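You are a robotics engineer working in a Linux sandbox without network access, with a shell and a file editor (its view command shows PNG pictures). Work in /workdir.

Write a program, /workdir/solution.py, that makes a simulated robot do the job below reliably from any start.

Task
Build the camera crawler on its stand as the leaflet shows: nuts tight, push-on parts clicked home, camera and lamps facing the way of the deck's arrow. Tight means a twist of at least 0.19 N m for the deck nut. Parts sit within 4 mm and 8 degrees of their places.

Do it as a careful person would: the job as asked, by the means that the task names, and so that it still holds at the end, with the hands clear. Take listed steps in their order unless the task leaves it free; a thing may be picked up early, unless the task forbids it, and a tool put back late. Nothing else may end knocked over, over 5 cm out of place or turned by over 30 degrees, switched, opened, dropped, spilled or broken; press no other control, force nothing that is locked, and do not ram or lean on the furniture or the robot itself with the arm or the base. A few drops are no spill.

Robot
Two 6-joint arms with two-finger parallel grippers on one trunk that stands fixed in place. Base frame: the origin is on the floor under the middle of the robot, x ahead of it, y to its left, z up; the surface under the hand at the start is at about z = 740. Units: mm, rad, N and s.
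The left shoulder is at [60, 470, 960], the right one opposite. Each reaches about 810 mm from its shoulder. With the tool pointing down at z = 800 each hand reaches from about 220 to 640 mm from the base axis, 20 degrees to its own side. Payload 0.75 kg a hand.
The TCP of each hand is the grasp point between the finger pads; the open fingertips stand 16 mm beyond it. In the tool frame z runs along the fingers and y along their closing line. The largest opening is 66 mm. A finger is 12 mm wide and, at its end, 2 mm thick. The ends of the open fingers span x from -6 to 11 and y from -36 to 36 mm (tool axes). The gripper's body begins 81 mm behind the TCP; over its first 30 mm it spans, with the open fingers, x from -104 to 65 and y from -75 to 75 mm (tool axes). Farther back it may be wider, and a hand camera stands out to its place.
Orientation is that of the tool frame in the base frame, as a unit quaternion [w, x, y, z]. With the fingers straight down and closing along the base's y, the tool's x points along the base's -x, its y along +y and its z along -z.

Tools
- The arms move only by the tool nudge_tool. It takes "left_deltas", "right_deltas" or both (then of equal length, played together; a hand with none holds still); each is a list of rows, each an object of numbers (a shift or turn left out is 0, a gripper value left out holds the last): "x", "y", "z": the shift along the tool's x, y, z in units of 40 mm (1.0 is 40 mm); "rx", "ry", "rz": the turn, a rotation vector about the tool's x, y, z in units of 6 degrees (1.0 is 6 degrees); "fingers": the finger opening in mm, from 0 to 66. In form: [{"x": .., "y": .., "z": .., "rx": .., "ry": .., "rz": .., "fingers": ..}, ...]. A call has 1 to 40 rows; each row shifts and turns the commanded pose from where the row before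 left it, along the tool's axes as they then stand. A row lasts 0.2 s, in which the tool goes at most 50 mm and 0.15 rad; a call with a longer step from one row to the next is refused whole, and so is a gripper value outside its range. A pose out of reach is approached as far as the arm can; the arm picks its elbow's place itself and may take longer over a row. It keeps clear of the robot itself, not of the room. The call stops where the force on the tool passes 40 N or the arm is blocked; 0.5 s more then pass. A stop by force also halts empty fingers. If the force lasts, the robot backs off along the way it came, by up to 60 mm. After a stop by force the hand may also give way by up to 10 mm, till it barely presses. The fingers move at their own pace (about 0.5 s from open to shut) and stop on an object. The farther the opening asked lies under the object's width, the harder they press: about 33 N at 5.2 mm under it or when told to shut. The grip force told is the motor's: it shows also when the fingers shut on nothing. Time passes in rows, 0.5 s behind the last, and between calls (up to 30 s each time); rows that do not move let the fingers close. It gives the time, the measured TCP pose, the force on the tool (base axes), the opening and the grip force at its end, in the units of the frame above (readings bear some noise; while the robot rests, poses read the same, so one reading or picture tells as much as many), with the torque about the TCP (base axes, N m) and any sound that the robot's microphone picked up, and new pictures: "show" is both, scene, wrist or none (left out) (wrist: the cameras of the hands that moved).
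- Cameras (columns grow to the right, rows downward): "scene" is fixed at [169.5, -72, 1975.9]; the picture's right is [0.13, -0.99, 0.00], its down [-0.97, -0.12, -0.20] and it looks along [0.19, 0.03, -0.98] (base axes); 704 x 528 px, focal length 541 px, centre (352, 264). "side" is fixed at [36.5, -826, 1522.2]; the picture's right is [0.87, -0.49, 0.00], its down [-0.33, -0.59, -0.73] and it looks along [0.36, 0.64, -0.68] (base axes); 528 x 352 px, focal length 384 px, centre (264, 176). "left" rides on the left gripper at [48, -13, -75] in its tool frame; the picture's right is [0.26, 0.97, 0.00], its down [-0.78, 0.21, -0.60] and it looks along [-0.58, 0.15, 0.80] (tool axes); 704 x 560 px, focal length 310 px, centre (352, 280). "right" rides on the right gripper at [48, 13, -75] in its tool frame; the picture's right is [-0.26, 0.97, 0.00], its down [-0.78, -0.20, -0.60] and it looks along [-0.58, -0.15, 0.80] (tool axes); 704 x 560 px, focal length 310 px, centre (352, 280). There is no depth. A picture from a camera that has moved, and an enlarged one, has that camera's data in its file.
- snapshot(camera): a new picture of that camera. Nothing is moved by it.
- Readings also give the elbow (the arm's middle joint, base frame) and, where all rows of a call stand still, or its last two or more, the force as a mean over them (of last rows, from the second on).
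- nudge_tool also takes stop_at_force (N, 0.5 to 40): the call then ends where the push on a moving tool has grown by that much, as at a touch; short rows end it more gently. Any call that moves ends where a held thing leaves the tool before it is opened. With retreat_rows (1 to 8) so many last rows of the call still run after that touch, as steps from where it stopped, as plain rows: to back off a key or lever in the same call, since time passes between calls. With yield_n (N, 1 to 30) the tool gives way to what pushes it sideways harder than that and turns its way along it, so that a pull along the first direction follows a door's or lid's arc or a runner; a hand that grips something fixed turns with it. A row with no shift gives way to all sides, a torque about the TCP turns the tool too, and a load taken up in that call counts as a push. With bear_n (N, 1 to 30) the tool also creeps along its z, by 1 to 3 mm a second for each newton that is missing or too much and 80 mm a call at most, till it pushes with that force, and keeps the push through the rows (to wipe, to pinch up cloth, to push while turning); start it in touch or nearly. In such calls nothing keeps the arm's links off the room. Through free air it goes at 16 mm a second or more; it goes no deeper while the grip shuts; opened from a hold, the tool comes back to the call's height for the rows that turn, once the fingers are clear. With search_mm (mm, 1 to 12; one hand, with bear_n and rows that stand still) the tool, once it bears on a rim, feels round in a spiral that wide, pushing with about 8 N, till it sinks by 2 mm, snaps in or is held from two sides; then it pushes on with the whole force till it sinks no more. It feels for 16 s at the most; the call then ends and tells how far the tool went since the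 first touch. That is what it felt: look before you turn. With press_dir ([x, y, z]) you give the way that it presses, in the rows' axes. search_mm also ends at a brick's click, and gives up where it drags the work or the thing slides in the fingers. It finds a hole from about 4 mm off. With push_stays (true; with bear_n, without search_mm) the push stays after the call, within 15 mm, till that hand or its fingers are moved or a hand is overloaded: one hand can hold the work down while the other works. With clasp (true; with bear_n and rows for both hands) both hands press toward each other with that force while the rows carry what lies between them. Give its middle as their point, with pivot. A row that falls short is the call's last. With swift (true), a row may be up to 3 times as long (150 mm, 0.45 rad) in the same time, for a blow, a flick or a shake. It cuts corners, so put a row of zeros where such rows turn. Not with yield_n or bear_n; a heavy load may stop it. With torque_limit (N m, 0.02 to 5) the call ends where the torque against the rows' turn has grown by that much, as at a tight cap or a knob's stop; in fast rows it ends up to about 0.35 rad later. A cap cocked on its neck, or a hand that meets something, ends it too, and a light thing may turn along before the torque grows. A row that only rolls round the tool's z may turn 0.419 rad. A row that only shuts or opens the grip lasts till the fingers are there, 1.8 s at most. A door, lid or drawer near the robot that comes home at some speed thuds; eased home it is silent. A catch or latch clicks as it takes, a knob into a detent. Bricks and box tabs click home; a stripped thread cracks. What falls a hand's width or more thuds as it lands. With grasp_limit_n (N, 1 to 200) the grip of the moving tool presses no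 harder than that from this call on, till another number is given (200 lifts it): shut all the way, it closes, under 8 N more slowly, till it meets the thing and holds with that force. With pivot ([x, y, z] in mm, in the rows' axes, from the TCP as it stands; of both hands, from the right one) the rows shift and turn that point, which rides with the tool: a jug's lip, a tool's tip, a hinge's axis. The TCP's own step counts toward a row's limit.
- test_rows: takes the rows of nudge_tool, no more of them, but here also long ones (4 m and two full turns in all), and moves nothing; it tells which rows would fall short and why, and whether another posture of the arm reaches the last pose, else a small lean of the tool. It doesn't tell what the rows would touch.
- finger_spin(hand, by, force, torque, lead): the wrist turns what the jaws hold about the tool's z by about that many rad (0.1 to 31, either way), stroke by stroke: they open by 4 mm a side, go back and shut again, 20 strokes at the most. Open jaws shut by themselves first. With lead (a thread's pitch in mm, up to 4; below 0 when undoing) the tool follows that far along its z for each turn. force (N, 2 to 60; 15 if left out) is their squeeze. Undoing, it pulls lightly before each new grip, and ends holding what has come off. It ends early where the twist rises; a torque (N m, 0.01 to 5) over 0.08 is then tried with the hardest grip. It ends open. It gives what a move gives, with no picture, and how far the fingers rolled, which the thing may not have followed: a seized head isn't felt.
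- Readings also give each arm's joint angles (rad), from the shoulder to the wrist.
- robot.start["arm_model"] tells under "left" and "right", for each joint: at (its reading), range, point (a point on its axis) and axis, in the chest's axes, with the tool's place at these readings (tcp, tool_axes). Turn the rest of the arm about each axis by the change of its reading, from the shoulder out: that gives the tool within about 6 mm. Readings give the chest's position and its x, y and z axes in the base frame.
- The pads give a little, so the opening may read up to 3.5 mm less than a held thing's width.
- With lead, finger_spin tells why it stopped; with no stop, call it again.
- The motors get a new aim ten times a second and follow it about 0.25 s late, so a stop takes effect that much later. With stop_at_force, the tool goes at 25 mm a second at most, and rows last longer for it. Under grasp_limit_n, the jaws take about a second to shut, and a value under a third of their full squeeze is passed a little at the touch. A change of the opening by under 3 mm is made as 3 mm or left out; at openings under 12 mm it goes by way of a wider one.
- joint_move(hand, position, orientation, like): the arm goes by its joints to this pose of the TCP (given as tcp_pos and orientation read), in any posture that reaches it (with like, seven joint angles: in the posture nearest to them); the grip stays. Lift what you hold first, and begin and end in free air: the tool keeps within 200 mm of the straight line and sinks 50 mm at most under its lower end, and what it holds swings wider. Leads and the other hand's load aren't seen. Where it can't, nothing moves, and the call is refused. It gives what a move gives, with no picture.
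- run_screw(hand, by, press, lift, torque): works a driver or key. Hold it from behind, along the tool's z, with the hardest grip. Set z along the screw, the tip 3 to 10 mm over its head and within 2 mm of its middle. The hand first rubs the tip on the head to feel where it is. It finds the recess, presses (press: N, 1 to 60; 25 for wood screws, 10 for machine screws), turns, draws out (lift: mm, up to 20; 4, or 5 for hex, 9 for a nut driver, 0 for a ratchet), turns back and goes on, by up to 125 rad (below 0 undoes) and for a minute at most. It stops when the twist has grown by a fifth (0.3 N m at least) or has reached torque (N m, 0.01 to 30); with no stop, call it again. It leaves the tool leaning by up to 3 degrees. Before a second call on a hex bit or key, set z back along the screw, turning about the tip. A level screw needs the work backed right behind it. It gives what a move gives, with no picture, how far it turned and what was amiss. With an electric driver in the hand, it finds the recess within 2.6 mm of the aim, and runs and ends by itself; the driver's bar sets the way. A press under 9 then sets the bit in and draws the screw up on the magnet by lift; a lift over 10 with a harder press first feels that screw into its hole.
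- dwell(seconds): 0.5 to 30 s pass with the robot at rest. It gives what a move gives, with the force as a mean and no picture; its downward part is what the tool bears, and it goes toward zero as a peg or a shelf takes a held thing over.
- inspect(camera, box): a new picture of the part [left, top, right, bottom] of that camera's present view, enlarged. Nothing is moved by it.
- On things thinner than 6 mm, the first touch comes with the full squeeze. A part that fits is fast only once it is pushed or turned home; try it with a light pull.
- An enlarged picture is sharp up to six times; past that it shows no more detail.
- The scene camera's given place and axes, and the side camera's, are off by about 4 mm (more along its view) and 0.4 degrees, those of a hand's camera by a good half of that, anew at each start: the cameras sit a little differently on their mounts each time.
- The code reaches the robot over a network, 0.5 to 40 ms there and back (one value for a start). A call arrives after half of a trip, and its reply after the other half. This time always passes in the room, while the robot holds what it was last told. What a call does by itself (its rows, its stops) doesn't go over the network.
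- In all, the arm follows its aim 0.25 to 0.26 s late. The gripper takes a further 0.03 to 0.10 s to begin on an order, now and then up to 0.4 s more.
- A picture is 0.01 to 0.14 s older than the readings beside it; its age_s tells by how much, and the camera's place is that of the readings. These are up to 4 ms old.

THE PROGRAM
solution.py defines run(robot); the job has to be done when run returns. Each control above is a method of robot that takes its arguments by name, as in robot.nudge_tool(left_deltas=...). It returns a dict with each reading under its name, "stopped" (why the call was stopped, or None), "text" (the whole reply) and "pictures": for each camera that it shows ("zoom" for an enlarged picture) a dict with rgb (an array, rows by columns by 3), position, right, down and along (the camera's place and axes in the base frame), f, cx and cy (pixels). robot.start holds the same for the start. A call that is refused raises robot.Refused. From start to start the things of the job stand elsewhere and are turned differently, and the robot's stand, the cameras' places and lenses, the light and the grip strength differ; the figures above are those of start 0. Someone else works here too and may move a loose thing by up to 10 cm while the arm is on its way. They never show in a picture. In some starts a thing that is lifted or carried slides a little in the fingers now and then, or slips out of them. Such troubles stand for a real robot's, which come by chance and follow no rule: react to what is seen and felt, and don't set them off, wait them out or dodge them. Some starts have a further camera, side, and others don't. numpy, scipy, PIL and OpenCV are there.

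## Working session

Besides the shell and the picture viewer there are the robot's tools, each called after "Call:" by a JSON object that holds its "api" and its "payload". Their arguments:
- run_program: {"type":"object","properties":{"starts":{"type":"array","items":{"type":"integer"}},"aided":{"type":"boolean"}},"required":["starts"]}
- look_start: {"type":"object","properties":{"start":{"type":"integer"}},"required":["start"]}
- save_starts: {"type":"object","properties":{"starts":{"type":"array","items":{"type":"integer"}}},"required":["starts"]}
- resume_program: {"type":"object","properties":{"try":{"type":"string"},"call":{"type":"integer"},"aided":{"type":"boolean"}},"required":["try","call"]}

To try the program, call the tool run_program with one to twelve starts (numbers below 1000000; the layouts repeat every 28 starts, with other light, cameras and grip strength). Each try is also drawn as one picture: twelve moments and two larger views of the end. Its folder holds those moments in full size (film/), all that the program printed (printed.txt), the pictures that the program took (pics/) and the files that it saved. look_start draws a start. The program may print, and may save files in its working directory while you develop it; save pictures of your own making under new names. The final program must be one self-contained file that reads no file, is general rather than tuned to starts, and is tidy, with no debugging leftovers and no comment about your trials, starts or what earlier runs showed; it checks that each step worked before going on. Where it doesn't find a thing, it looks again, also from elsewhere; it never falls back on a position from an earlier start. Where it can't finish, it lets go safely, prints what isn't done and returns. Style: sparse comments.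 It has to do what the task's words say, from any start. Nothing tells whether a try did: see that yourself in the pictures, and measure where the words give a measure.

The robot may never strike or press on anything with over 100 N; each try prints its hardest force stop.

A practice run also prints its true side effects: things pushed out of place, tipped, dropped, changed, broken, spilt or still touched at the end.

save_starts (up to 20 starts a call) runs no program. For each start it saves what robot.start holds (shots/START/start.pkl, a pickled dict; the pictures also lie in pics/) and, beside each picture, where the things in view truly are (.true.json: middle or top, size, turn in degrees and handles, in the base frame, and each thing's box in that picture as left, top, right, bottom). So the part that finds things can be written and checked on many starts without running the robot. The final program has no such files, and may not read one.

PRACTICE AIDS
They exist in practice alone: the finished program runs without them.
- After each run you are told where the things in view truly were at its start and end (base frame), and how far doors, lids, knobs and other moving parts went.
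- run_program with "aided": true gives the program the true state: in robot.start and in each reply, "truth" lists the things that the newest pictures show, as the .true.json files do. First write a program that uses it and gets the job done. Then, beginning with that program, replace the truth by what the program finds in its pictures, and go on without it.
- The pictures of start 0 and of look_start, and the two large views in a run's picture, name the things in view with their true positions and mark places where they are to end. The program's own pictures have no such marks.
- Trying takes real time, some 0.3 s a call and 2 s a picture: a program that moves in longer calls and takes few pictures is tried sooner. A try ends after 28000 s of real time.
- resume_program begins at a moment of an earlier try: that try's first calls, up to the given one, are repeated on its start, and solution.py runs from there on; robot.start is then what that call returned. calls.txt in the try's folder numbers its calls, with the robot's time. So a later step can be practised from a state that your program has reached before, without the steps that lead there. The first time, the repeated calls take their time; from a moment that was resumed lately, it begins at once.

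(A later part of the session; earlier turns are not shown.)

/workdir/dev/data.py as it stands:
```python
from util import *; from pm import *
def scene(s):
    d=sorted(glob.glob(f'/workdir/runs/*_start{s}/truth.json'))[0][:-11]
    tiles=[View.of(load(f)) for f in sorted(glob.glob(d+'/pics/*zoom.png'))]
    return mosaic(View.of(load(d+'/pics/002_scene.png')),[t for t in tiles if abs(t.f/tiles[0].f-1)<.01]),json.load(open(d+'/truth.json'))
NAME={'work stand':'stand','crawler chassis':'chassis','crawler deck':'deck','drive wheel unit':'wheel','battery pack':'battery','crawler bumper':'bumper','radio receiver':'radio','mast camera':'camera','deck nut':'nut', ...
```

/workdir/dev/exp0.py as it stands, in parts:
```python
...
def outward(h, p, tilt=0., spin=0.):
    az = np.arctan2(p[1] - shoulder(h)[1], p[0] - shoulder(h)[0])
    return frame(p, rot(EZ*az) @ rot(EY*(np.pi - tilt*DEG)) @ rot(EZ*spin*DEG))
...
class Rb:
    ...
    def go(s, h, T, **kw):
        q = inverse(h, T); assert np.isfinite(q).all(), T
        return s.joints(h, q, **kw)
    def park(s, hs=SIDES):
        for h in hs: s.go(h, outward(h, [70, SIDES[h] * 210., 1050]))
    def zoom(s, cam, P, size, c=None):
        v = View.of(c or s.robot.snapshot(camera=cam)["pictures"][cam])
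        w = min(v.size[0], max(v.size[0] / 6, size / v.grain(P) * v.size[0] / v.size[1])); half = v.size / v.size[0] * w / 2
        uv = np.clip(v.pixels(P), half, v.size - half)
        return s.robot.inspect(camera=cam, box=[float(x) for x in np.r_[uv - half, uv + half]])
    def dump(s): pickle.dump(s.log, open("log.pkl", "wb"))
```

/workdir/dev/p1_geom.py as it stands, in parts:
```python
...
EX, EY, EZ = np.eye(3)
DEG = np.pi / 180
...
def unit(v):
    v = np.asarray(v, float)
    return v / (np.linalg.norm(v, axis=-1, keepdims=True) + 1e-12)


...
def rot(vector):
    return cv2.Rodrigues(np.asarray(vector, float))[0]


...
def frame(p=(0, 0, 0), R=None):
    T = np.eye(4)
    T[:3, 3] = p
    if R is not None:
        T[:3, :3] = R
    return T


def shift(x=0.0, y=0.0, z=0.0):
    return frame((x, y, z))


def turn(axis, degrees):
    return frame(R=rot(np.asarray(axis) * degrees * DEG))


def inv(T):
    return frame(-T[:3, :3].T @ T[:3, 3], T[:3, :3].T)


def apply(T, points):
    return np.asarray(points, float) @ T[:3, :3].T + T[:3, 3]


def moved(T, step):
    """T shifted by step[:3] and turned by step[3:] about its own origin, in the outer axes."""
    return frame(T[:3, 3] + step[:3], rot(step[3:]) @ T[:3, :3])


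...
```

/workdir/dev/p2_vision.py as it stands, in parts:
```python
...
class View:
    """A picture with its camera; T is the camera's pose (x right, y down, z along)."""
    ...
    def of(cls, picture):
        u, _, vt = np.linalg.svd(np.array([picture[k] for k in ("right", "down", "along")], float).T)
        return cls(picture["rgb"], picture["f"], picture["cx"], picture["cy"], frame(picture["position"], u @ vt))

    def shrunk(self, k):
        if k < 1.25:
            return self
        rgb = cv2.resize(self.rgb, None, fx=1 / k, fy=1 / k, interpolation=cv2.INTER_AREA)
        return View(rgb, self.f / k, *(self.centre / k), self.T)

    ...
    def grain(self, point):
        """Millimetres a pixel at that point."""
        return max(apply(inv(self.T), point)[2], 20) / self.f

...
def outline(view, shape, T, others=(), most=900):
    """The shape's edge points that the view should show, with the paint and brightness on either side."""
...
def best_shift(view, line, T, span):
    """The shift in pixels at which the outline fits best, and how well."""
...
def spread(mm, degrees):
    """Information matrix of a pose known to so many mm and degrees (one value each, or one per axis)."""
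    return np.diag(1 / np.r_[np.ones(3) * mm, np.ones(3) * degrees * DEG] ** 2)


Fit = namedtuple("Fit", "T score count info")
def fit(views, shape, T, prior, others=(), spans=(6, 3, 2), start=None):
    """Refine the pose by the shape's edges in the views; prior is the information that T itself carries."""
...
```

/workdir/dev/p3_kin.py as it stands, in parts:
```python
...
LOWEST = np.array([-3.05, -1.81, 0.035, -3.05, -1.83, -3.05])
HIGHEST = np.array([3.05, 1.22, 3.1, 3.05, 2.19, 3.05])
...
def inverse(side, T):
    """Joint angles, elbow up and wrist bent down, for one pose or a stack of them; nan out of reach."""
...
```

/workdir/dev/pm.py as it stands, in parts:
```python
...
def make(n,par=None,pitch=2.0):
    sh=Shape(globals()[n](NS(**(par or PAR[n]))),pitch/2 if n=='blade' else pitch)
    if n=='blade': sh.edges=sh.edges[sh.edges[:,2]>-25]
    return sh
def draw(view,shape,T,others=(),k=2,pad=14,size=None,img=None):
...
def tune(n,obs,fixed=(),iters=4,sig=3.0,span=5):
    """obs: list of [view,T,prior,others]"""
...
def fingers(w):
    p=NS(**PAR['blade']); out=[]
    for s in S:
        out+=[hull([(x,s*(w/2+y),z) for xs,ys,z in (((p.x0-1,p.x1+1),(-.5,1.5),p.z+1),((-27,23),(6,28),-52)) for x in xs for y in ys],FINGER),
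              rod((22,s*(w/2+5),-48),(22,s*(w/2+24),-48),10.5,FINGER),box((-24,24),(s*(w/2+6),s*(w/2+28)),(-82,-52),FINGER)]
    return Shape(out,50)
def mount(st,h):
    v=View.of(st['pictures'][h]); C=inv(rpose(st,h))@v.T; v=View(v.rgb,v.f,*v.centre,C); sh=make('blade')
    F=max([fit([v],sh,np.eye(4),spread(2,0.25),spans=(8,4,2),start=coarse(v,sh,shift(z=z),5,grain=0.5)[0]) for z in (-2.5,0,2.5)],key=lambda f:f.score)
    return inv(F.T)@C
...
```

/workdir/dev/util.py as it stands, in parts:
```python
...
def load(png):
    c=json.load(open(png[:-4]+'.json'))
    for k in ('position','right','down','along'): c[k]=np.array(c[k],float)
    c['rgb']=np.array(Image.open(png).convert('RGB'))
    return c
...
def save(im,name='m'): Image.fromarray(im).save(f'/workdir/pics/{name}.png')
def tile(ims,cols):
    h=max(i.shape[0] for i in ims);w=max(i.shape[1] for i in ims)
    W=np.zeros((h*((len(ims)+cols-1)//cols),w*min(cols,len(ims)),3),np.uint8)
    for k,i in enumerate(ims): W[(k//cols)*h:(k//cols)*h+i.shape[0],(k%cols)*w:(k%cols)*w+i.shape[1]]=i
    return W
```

View /workdir/pics/m.png

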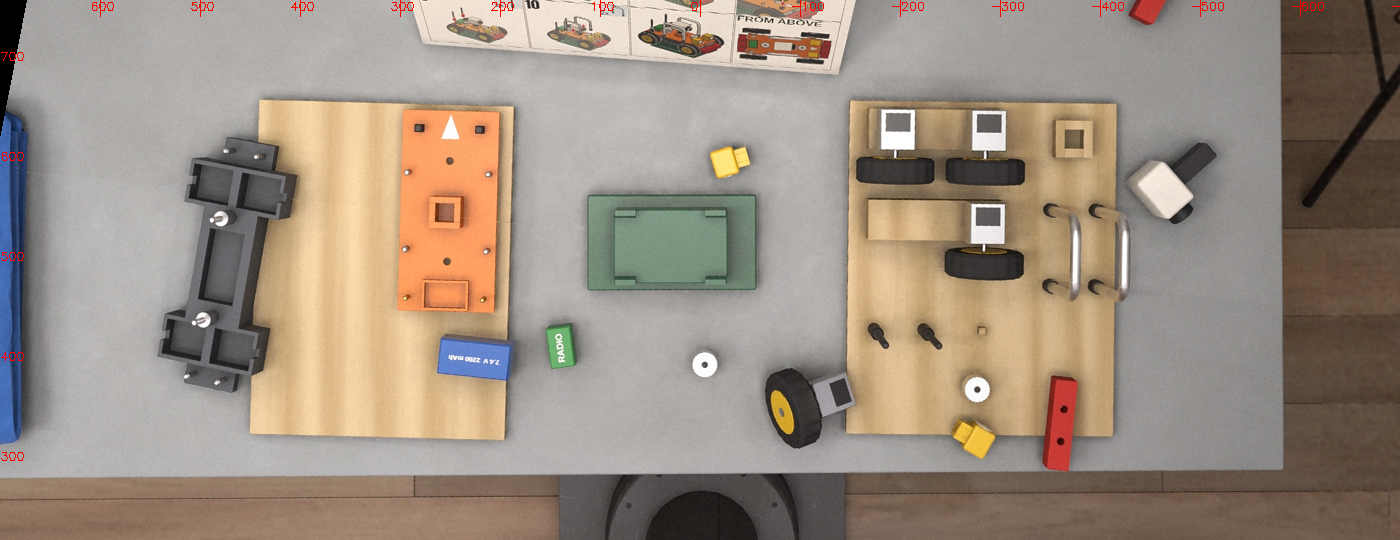

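```bash
cd /workdir/dev; cat > mk.sh <<'E'
#!/bin/bash
# mk.sh experiment.py : experiment script on top of the helper
cd /workdir/dev; cat p1_geom.py p2_vision.py p3_kin.py exp0.py $1 > ../solution.py
E
chmod +x mk.sh; cat > e1.py <<'E'
def run(robot):
    b = Rb(robot); b.park(); rng = np.random.default_rng(1); T = {}
    for t in robot.start["truth"]: T.setdefault(t["name"], []).append(np.array(t["centre"]))
    four = abs(T["work stand"][0][1] - 21) < 1
    out = []
    def visit(h, name, P, size, n, dist, low, tilts=(0, 50)):
        k = 0
        for _ in range(400):
            R = outward(h, P, rng.uniform(*tilts), 0) @ turn(EX, rng.uniform(-22, 22)) @ turn(EZ, rng.uniform(-150, 150))
            H = frame(P - R[:3, 2] * rng.uniform(*dist) + R[:3, 0] * 10, R[:3, :3]); q = inverse(h, H)
            body = apply(H, [(0, 0, 16), (0, 36, 16), (0, -36, 16), (0, 76, -81), (0, -76, -81), (-106, 0, -97), (65, 0, -75)])
            if not np.isfinite(q).all() or q[4] < 0.45 or (q < LOWEST + .15).any() or (q > HIGHEST - .15).any() or body[:, 2].min() < low or body[:, 0].max() > 670: continue
            up = b.cmd[h].copy(); up[2, 3] = max(up[2, 3], 930); up2 = H.copy(); up2[2, 3] = max(H[2, 3], 930)
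            if not np.isfinite(inverse(h, np.array([up, up2]))).all(): continue
            b.go(h, up); b.go(h, up2); r = b.go(h, H, hold=2, show="wrist")
            if r["stopped"]: print(name, r["stopped"])
            c = r["pictures"][h]; z = b.zoom(h, P, size + 50, c)["pictures"]["zoom"] if four else None
            out.append((h, name, b.cmd[h], {k: v for k, v in r.items() if k not in ("truth", "text")}, z)); k += 1
            if k == n: break
    visit("left", "deck", T["crawler deck"][0], 160, 12, (70, 190), 815)
    visit("left", "chassis", T["crawler chassis"][0], 180, 10, (70, 190), 830)
    visit("left", "stand", T["work stand"][0], 150, 8, (70, 190), 820, (15, 60))
    if four:
        visit("left", "battery", T["battery pack"][0], 60, 3, (50, 70), 800)
        visit("left", "radio", T["radio receiver"][0], 40, 3, (50, 70), 800)
        b.park(["left"])
        visit("right", "wheel", T["drive wheel unit"][0], 80, 7, (70, 90), 815)
        visit("right", "lamp", np.array([320., -278, 761]), 35, 8, (50, 70), 800, (0, 60))
        visit("right", "nut", T["deck nut"][1], 25, 4, (50, 70), 800, (10, 60))
        visit("right", "bumper", T["crawler bumper"][1], 80, 4, (50, 70), 800)
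        visit("right", "antenna", np.array([428., -228, 795]), 90, 5, (70, 90), 860, (20, 70))
        visit("right", "bar", T["roll bar"][1], 100, 6, (80, 100), 865, (10, 70))
        visit("right", "camera", T["mast camera"][0], 80, 6, (60, 90), 810, (0, 30))
    pickle.dump((out, robot.start), open("log.pkl", "wb"))
E
./mk.sh e1.py
```

```text
(no output)
```

Call:
{"api": "run_program", "payload": {"starts": [4,7,9], "aided": true}}

```text
start 4: the program ran to its end; ended at 417 s after 287 calls; force stops 0; side effects: none; picture: runs/010_start4/film.png
truly, at the start (base frame, mm): work stand middle [521.0, 21.0, 768.0], turned -90.0 degrees; crawler chassis middle [502.0, 465.0, 777.0], turned 170.0 degrees; drive wheel unit middle [366.0, -119.0, 768.0], turned -163.0 degrees; drive wheel unit middle [527.0, -285.0, 787.0], turned -91.0 degrees; drive wheel unit middle [619.0, -199.0, 787.0], turned -91.0 degrees; drive wheel unit middle [617.0, -287.0, 787.0], turned -91.0 degrees; battery pack middle [410.0, 216.0, 762.0], turned 84.0 degrees; crawler bumper middle [783.0, -473.0, 750.0], turned -118.0 degrees; crawler bumper middle [340.0, -366.0, 759.0], turned -96.0 degrees; crawler deck middle [555.0, 243.0, 769.0], turned -2.0 degrees; roll bar middle [514.0, -359.0, 799.0], turned -1.0 degrees; roll bar middle [513.0, -405.0, 799.0], turned -1.0 degrees; radio receiver middle [419.0, 132.0, 752.0], turned -83.0 degrees; mast camera middle [584.0, -488.0, 760.0], turned -139.0 degrees; deck nut middle [401.0, -11.0, 752.0], turned -12.0 degrees; deck nut middle [377.0, -280.0, 761.0], turned -55.0 degrees
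truly, at the end (base frame, mm): work stand middle [521.0, 21.0, 768.0], turned -90.0 degrees; crawler chassis middle [502.0, 465.0, 777.0], turned 170.0 degrees; drive wheel unit middle [366.0, -119.0, 768.0], turned -163.0 degrees; drive wheel unit middle [527.0, -285.0, 787.0], turned -91.0 degrees; drive wheel unit middle [619.0, -199.0, 787.0], turned -91.0 degrees; drive wheel unit middle [617.0, -287.0, 787.0], turned -91.0 degrees; battery pack middle [410.0, 216.0, 762.0], turned 84.0 degrees; crawler bumper middle [783.0, -473.0, 750.0], turned -118.0 degrees; crawler bumper middle [340.0, -366.0, 759.0], turned -96.0 degrees; crawler deck middle [555.0, 243.0, 769.0], turned -2.0 degrees; roll bar middle [514.0, -359.0, 799.0], turned -1.0 degrees; roll bar middle [513.0, -405.0, 799.0], turned -1.0 degrees; radio receiver middle [419.0, 132.0, 752.0], turned -83.0 degrees; mast camera middle [584.0, -488.0, 760.0], turned -139.0 degrees; deck nut middle [401.0, -11.0, 752.0], turned -12.0 degrees; deck nut middle [377.0, -280.0, 761.0], turned -55.0 degrees

start 7: the program ran to its end; ended at 174 s after 92 calls; force stops 0; side effects: none; picture: runs/010_start7/film.png
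truly, at the start (base frame, mm): work stand middle [541.0, 52.0, 768.0], turned 168.0 degrees; crawler chassis middle [456.0, 420.0, 779.0], turned -173.0 degrees; drive wheel unit middle [348.0, -111.0, 769.0], turned 34.0 degrees; drive wheel unit middle [529.0, -289.0, 787.0], turned -90.0 degrees; drive wheel unit middle [619.0, -201.0, 787.0], turned -90.0 degrees; drive wheel unit middle [619.0, -289.0, 787.0], turned -90.0 degrees; battery pack middle [422.0, 242.0, 762.0], turned -84.0 degrees; crawler bumper middle [586.0, -94.0, 750.0], turned 23.0 degrees; crawler bumper middle [335.0, -377.0, 759.0], turned 155.0 degrees; crawler deck middle [558.0, 256.0, 769.0], turned 6.0 degrees; roll bar middle [517.0, -363.0, 799.0], turned 0.0 degrees; roll bar middle [517.0, -409.0, 799.0], turned 0.0 degrees; radio receiver middle [308.0, 305.0, 757.0], turned 103.0 degrees; mast camera middle [636.0, -463.0, 761.0], turned -144.0 degrees; deck nut middle [512.0, -478.0, 752.0], turned -32.0 degrees; deck nut middle [304.0, -80.0, 752.0], turned -16.0 degrees
truly, at the end (base frame, mm): work stand middle [541.0, 52.0, 768.0], turned 168.0 degrees; crawler chassis middle [456.0, 420.0, 779.0], turned -173.0 degrees; drive wheel unit middle [348.0, -111.0, 769.0], turned 34.0 degrees; drive wheel unit middle [529.0, -289.0, 787.0], turned -90.0 degrees; drive wheel unit middle [619.0, -201.0, 787.0], turned -90.0 degrees; drive wheel unit middle [619.0, -289.0, 787.0], turned -90.0 degrees; battery pack middle [422.0, 242.0, 762.0], turned -84.0 degrees; crawler bumper middle [586.0, -94.0, 750.0], turned 23.0 degrees; crawler bumper middle [335.0, -377.0, 759.0], turned 155.0 degrees; crawler deck middle [558.0, 256.0, 769.0], turned 6.0 degrees; roll bar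 middle [517.0, -363.0, 799.0], turned 0.0 degrees; roll bar middle [517.0, -409.0, 799.0], turned 0.0 degrees; radio receiver middle [308.0, 305.0, 757.0], turned 103.0 degrees; mast camera middle [636.0, -463.0, 761.0], turned -144.0 degrees; deck nut middle [512.0, -478.0, 752.0], turned -32.0 degrees; deck nut middle [304.0, -80.0, 752.0], turned -16.0 degrees

start 9: the program ran to its end; ended at 171 s after 92 calls; force stops 0; side effects: none; picture: runs/010_start9/film.png
truly, at the start (base frame, mm): work stand middle [520.0, 120.0, 768.0], turned -90.0 degrees; crawler chassis middle [530.0, 610.0, 777.0], turned -169.0 degrees; drive wheel unit middle [529.0, -101.0, 787.0], turned -90.0 degrees; drive wheel unit middle [529.0, -189.0, 787.0], turned -90.0 degrees; drive wheel unit middle [620.0, 38.0, 768.0], turned 180.0 degrees; drive wheel unit middle [619.0, -189.0, 787.0], turned -90.0 degrees; battery pack middle [416.0, 323.0, 762.0], turned -105.0 degrees; crawler bumper middle [573.0, -433.0, 750.0], turned -7.0 degrees; crawler bumper middle [383.0, -311.0, 759.0], turned -90.0 degrees; crawler deck middle [558.0, 384.0, 769.0], turned 2.0 degrees; roll bar middle [517.0, -263.0, 799.0], turned 0.0 degrees; roll bar middle [517.0, -309.0, 799.0], turned 0.0 degrees; radio receiver middle [331.0, 367.0, 761.0], turned 150.0 degrees; mast camera middle [665.0, -371.0, 760.0], turned -10.0 degrees; deck nut middle [412.0, 110.0, 752.0], turned 118.0 degrees; deck nut middle [334.0, -84.0, 761.0], turned -35.0 degrees
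truly, at the end (base frame, mm): work stand middle [520.0, 120.0, 768.0], turned -90.0 degrees; crawler chassis middle [530.0, 610.0, 777.0], turned -169.0 degrees; drive wheel unit middle [529.0, -101.0, 787.0], turned -90.0 degrees; drive wheel unit middle [529.0, -189.0, 787.0], turned -90.0 degrees; drive wheel unit middle [620.0, 38.0, 768.0], turned 180.0 degrees; drive wheel unit middle [619.0, -189.0, 787.0], turned -90.0 degrees; battery pack middle [416.0, 323.0, 762.0], turned -105.0 degrees; crawler bumper middle [573.0, -433.0, 750.0], turned -7.0 degrees; crawler bumper middle [383.0, -311.0, 759.0], turned -90.0 degrees; crawler deck middle [558.0, 384.0, 769.0], turned 2.0 degrees; roll bar middle [517.0, -263.0, 799.0], turned 0.0 degrees; roll bar middle [517.0, -309.0, 799.0], turned 0.0 degrees; radio receiver middle [331.0, 367.0, 761.0], turned 150.0 degrees; mast camera middle [665.0, -371.0, 760.0], turned -10.0 degrees; deck nut middle [412.0, 110.0, 752.0], turned 118.0 degrees; deck nut middle [334.0, -84.0, 761.0], turned -35.0 degrees
```

```bash
cd /workdir/dev; cat > t7.py <<'E'
from data import *; import pickle
out,st=pickle.load(open('../runs/010_start4/log.pkl','rb'))
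import collections; print(collections.Counter(o[1] for o in out))
sel=[o for o in out if o[1] in('lamp',)][:6]+[o for o in out if o[1]=='nut'][:2]+[o for o in out if o[1]=='antenna'][:2]+[o for o in out if o[1]=='bar'][:2]
save(tile([cv2.resize(o[4]['rgb'],None,fx=.5,fy=.5,interpolation=cv2.INTER_AREA) for o in sel],4))
E
python t7.py
```

```text
Counter({'deck': 12, 'chassis': 10, 'stand': 8, 'lamp': 8, 'wheel': 7, 'bar': 6, 'camera': 6, 'nut': 4, 'bumper': 4, 'battery': 3, 'radio': 3})
```

View /workdir/pics/m.png

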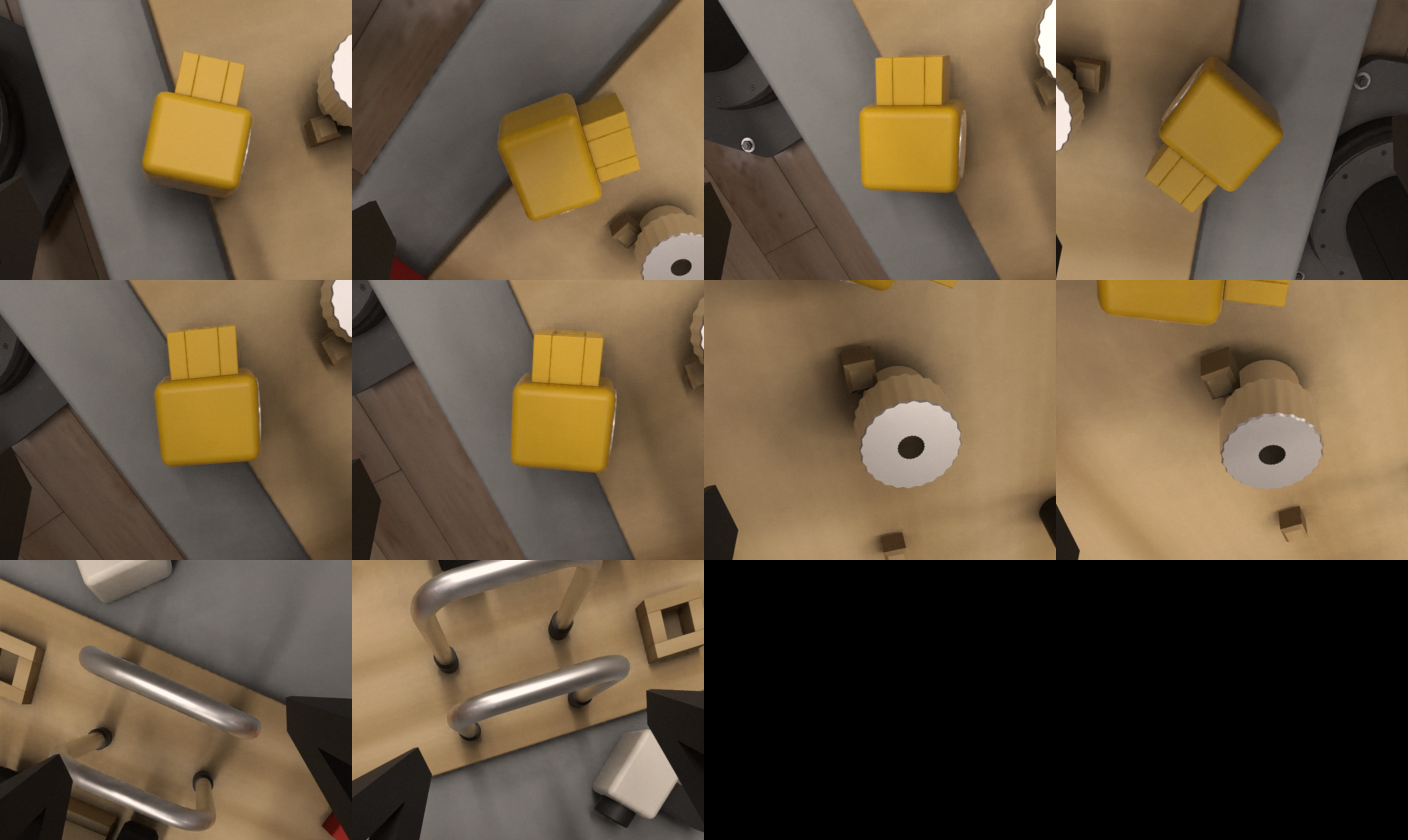

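```bash
cd /workdir/dev; cat > t8.py <<'E'
from data import *; import pickle,sys
sc=pickle.load(open('obs_scene.pkl','rb')); print(type(sc), list(sc)[:12] if isinstance(sc,dict) else sc[0])
E
python t8.py; cat t2.py
```

```text
<class 'dict'> ['stand', 'chassis', 'deck', 'wheel', 'battery', 'bumper', 'radio', 'camera', 'lamp', 'nut', 'antenna', 'bar']
import sys,time,pickle; sys.path.insert(0,'dev')
from data import *
obs={n:[] for n in PAR}; SH={n:make(n) for n in PAR}
for s in range(14):
    v,truth=scene(s); off=np.zeros(3)
    truth.sort(key=lambda t:t['name']!='crawler deck')
    for t in truth:
        n=NAME[t['name']]; sh=SH[n]; Rs=[np.eye(4)]
        if n=='wheel':
            if t['tilt'] not in (0,26): continue
            Rs=[turn(EZ,180)@turn(EX,t['tilt'])]
        if n=='camera':
            if t['tilt']!=90: continue
            Rs=[turn(EX,90),turn(EX,-90)]
        if n in('nut','bumper','radio','battery') and t['tilt']: continue
        best=None
        for R in Rs:
            T=shift(*(t['centre']+off))@turn(EZ,t['yaw'])@R@shift(*-sh.middle)
            T,vc=coarse(v,sh,T,20 if n=='deck' else 6,grain=1.5)
            T=moved(T,np.r_[(T[:3,3]-v.T[:3,3])*(t['centre'][2]-apply(T,sh.middle)[2])/(T[2,3]-v.T[2,3]),0,0,0])
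            pr=spread((10,10,2),(6,6,3) if t['tilt'] and n in('deck','chassis') else (1,1,3))
            T1=fit([vc],sh,T,pr,spans=(4,3)).T
            F=fit([v],sh,T,pr,start=T1,spans=(4,3,2))
            if best is None or F.score>best.score: best=F
        if n=='deck': off=apply(best.T,sh.middle)-t['centre']; off[2]=0; print(s,off,end=' ')
        obs[n].append((s,best.T,best.score))
pickle.dump(obs,open('dev/obs_scene.pkl','wb'))
print()
for n in obs: print(n,np.round([o[2] for o in obs[n]],2)[:16])
v,_=scene(2); v2,_=scene(9)
save(tile([draw(w,SH[n],[o for o in obs[n] if o[0]==s][0][1],size=330) for s,w in ((2,v),(9,v2)) for n in obs if obs[n]],6))
```

```bash
cd /workdir/dev; cat >> pm.py <<'E'
def seek(view,shape,T,prior,others,mm,turns=(0,),depths=(0,)):
    c=apply(T,shape.middle); g=view.grain(c); G=max(mm/11,g); rough=view.shrunk(G/g); G=rough.grain(c); ray=unit(c-view.T[:3,3]); best=None
    for a in turns:
      for d in depths:
        T1=frame(c+ray*d,rot(ray*a*DEG))@shift(*-c)@T; line=outline(rough,shape,T1,others)
        if len(line.weight)<8: continue
        s,_=best_shift(rough,line,T1,int(np.ceil(mm/G)))
        F=fit([rough],shape,T,prior,others,spans=(4,3),start=moved(T1,np.r_[rough.T[:3,:2]@s*G,0,0,0]))
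        if best is None or F.score>best.score: best=F
    if best is None: return Fit(T,0,0,prior)
    while G>g*1.2:
        G=max(G/2.5,g); best=fit([view.shrunk(G/g)],shape,T,prior,others,spans=(5,3),start=best.T)
    return best
E
cat > t8.py <<'E'
from data import *; import pickle,sys
sc=pickle.load(open('obs_scene.pkl','rb')); res={}; fg=fingers(66); ims=[]
for s in (4,7,9):
    out,st=pickle.load(open(f'../runs/010_start{s}/log.pkl','rb')); C=mount(st,'left'); tr={NAME[t['name']]:t for t in scene(s)[1]}
    for h,n,cmd,r,z in out:
        if n not in ('deck','chassis','stand','battery','radio'): continue
        sh=make(n); T0=[o for o in sc[n] if o[0]==s][0][1].copy(); T0[:3,3]+=tr[n]['centre']-apply(T0,sh.middle)
        if tr[n]['tilt']==0: T0=shift(*tr[n]['centre'])@turn(EZ,tr[n]['yaw'])@shift(*-sh.middle)
        v=View.of(r['pictures'][h]); H=v.T@inv(C); oth=[(fg,H)]
        F=seek(v,sh,T0,spread(15,5),oth,25,(-4,0,4),(-8,8))
        F=fit([v],sh,F.T,spread(30,10),oth,spans=(3,2))
        res.setdefault(s,[]).append(dict(n=n,T0=T0,F=F,H=H,v=v,z=z and View.of(z),oth=oth,cmd=cmd,r={k:x for k,x in r.items() if k!='pictures'}))
        if s==7 and len(res[s])%3==0: ims.append(draw(v,sh,F.T,oth,size=340))
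    print(s,np.round([o['F'].score for o in res[s]],2))
pickle.dump(res,open('o10.pkl','wb')); save(tile(ims,4))
E
time python t8.py
```

```text
4 [0.62 0.58 0.54 0.59 0.62 0.55 0.47 0.63 0.56 0.53 0.56 0.57 0.63 0.61 0.57 0.53 0.61 0.54 0.62 0.58 0.58 0.58 0.55 0.4  0.49 0.4  0.56 0.41 0.54 0.54 0.54 0.95 0.53 0.63 0.86 0.81]
7 [0.62 0.56 0.55 0.57 0.61 0.53 0.49 0.63 0.58 0.51 0.54 0.59 0.58 0.59 0.55 0.55 0.61 0.52 0.6  0.54 0.56 0.59 0.39 0.53 0.49 0.55 0.48 0.55 0.45 0.46]
9 [0.62 0.65 0.52 0.59 0.57 0.41 0.62 0.44 0.62 0.46 0.5  0.59 0.57 0.61 0.59 0.59 0.56 0.53 0.6  0.55 0.59 0.55 0.44 0.42 0.4  0.47 0.42 0.43 0.51 0.59]
real	0m57.261s
user	0m56.406s
sys	0m3.640s
```

View /workdir/pics/m.png

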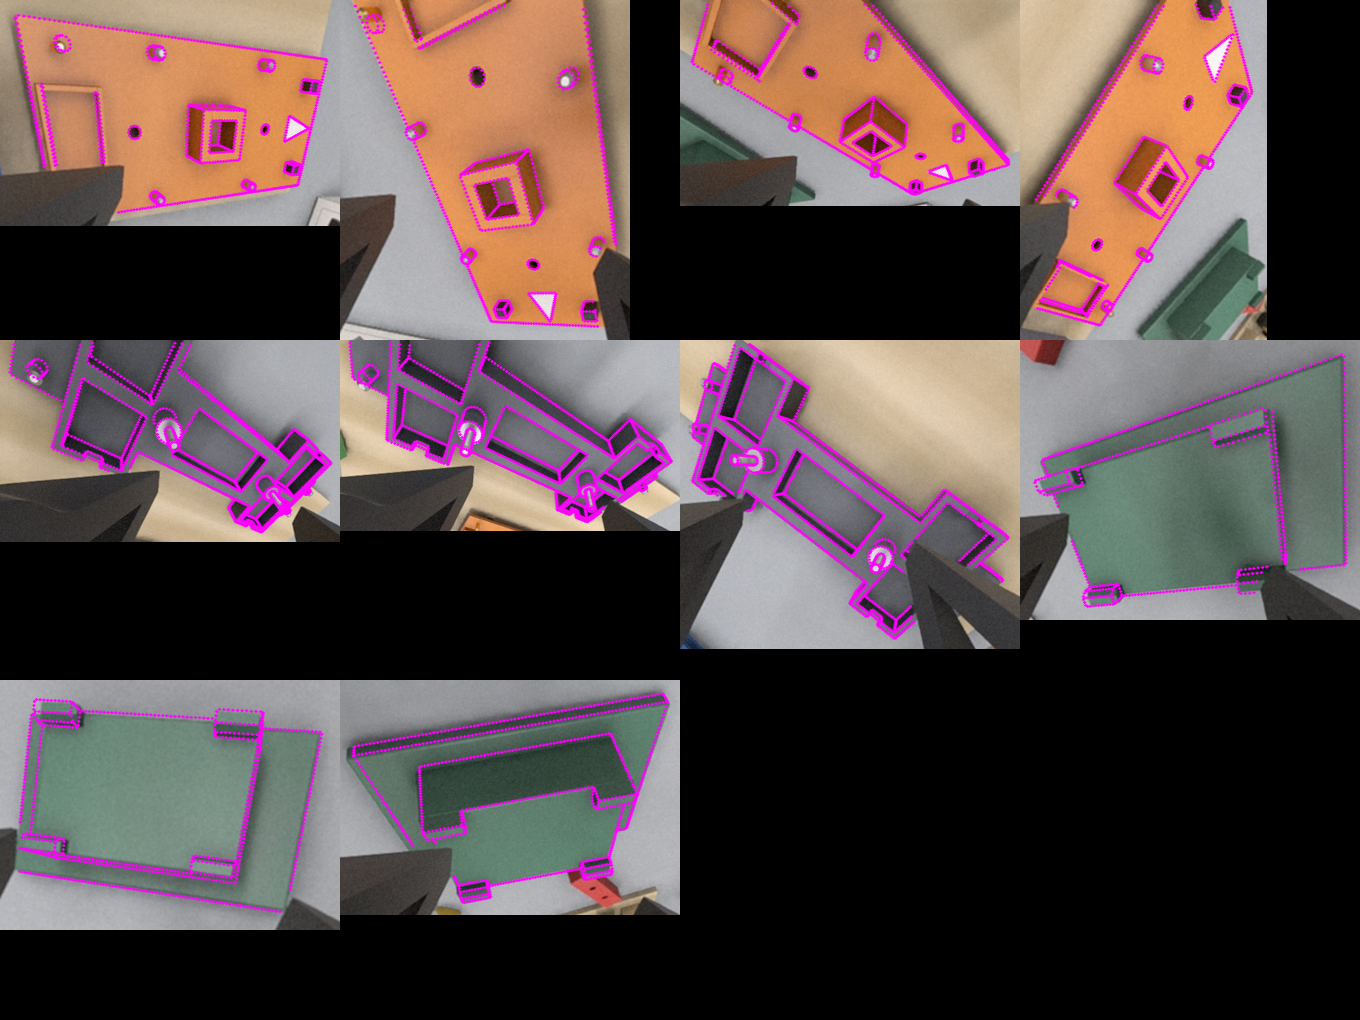

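```bash
cd /workdir/dev; cat > t9.py <<'E'
from data import *; import pickle,sys
res=pickle.load(open('o10.pkl','rb')); ims=[]
PAR['deck'].update(ax=86,ay=38,az=15,ar=2.8)
PAR['stand'].update(z=44)
FX=dict(stand=('bx','by','top'),chassis=('lx','st','top'),deck=('x','y','t'),battery=('x',),radio=('y',))
for n in FX:
    O=[o for s in res for o in res[s] if o['n']==n]; obs=[[o['v'],o['F'].T,spread(30,10),o['oth']] for o in O]
    tune(n,obs,FX[n],iters=4,span=6)
    sh=make(n); zs=[]
    for o,x in zip(O,obs):
        o['F']=fit([o['v']],sh,x[1],x[2],x[3],spans=(4,2))
        if o['z']:
            k=o['z'].f/o['v'].f; T=fit([o['z'].shrunk(k/2)],sh,o['F'].T,spread(3,1),x[3],spans=(4,3)).T
            zs.append([o['z'],T,spread(30,10),x[3]])
    tune(n,zs+obs[len(zs)::2],FX[n],iters=3,span=3); sh=make(n)
    if n in('stand','chassis','deck'): ims+=[draw(z[0],sh,z[1],z[3],size=690,pad=5) for z in zs[1:3]]
pickle.dump(res,open('o10.pkl','wb')); save(tile(ims,2))
E
time python t9.py
```

```text
stand 24 score [0.54 0.61 0.73] bz=12.42 x=54.74 y=35.54 z=45.46 tx=33.91 ty=28.56 ty2=30.78 tz=51.46? r=3.67
stand 16 score [0.54 0.57 0.72] bz=12.29 x=54.85 y=35.66 z=45.35 tx=33.97 ty=28.63 ty2=30.79 tz=51.88? r=3.42
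chassis 30 score [0.72 0.78 0.81] wy=28.03 wx=56.13 px=35.66 py=18.13 pz=12.72 a=60.49 b=95.54 c=99.9 iy=4.46 oy=45.51 ey=49.39 fz=8.57 nx=4.63 nz=15.27 ly=26.01 lz=7.95 gx=112.84 gy=15.84 gr=2.72 gz=18.93 sr=7.32 sz=42.02 br=2.29 bz=59.22
chassis 20 score [0.7  0.77 0.8 ] wy=28.01 wx=56.13 px=35.68 py=18.14 pz=12.36 a=60.42 b=95.54 c=99.87 iy=4.43 oy=45.53 ey=49.39 fz=8.37 nx=4.61 nz=15.22 ly=26.01 lz=7.91 gx=112.81 gy=15.88 gr=2.72 gz=19.24 sr=7.31 sz=41.9 br=2.2 bz=59.22
deck 36 score [0.43 0.59 0.66] hx=50.11? hr=3.75 si=9.38 so=15.34 sz=21.78 rx=38.37 ry=40.58 rr=1.8 rz=14.42 lx=82.62 ly=30.11 lh=3.35 lz=14.21 ax=86.22 ay=38.2 ar=1.17 az=15.02 t0=68.26 t1=95.66 ty=23.02 tw=2.51 tz=9.82 a0=72.15 a1=97.59? aw=9.46
deck 24 score [0.51 0.59 0.66] hx=50.12? hr=3.82 si=9.42 so=15.32 sz=21.87 rx=38.25 ry=40.74 rr=1.94 rz=14.69 lx=82.54 ly=30.17 lh=3.02 lz=14.68 ax=86.18 ay=38.17 ar=1.23 az=15.02 t0=68.33 t1=95.65 ty=22.95 tw=2.39 tz=9.85 a0=72.24 a1=97.16? aw=9.33
battery 3 score [0.53 0.54 0.94] y=17.53 z=13.82? r=2.87?
battery 3 score [0.47 0.57 0.97] y=17.52 z=15.26? r=4.48?
radio 3 score [0.63 0.81 0.83] x=12.18 z=11.23? r=2.89?
radio 3 score [0.54 0.67 0.69] x=12.12? z=11.23? r=4.16?
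real	0m48.463s
user	0m57.420s
sys	0m3.118s
```

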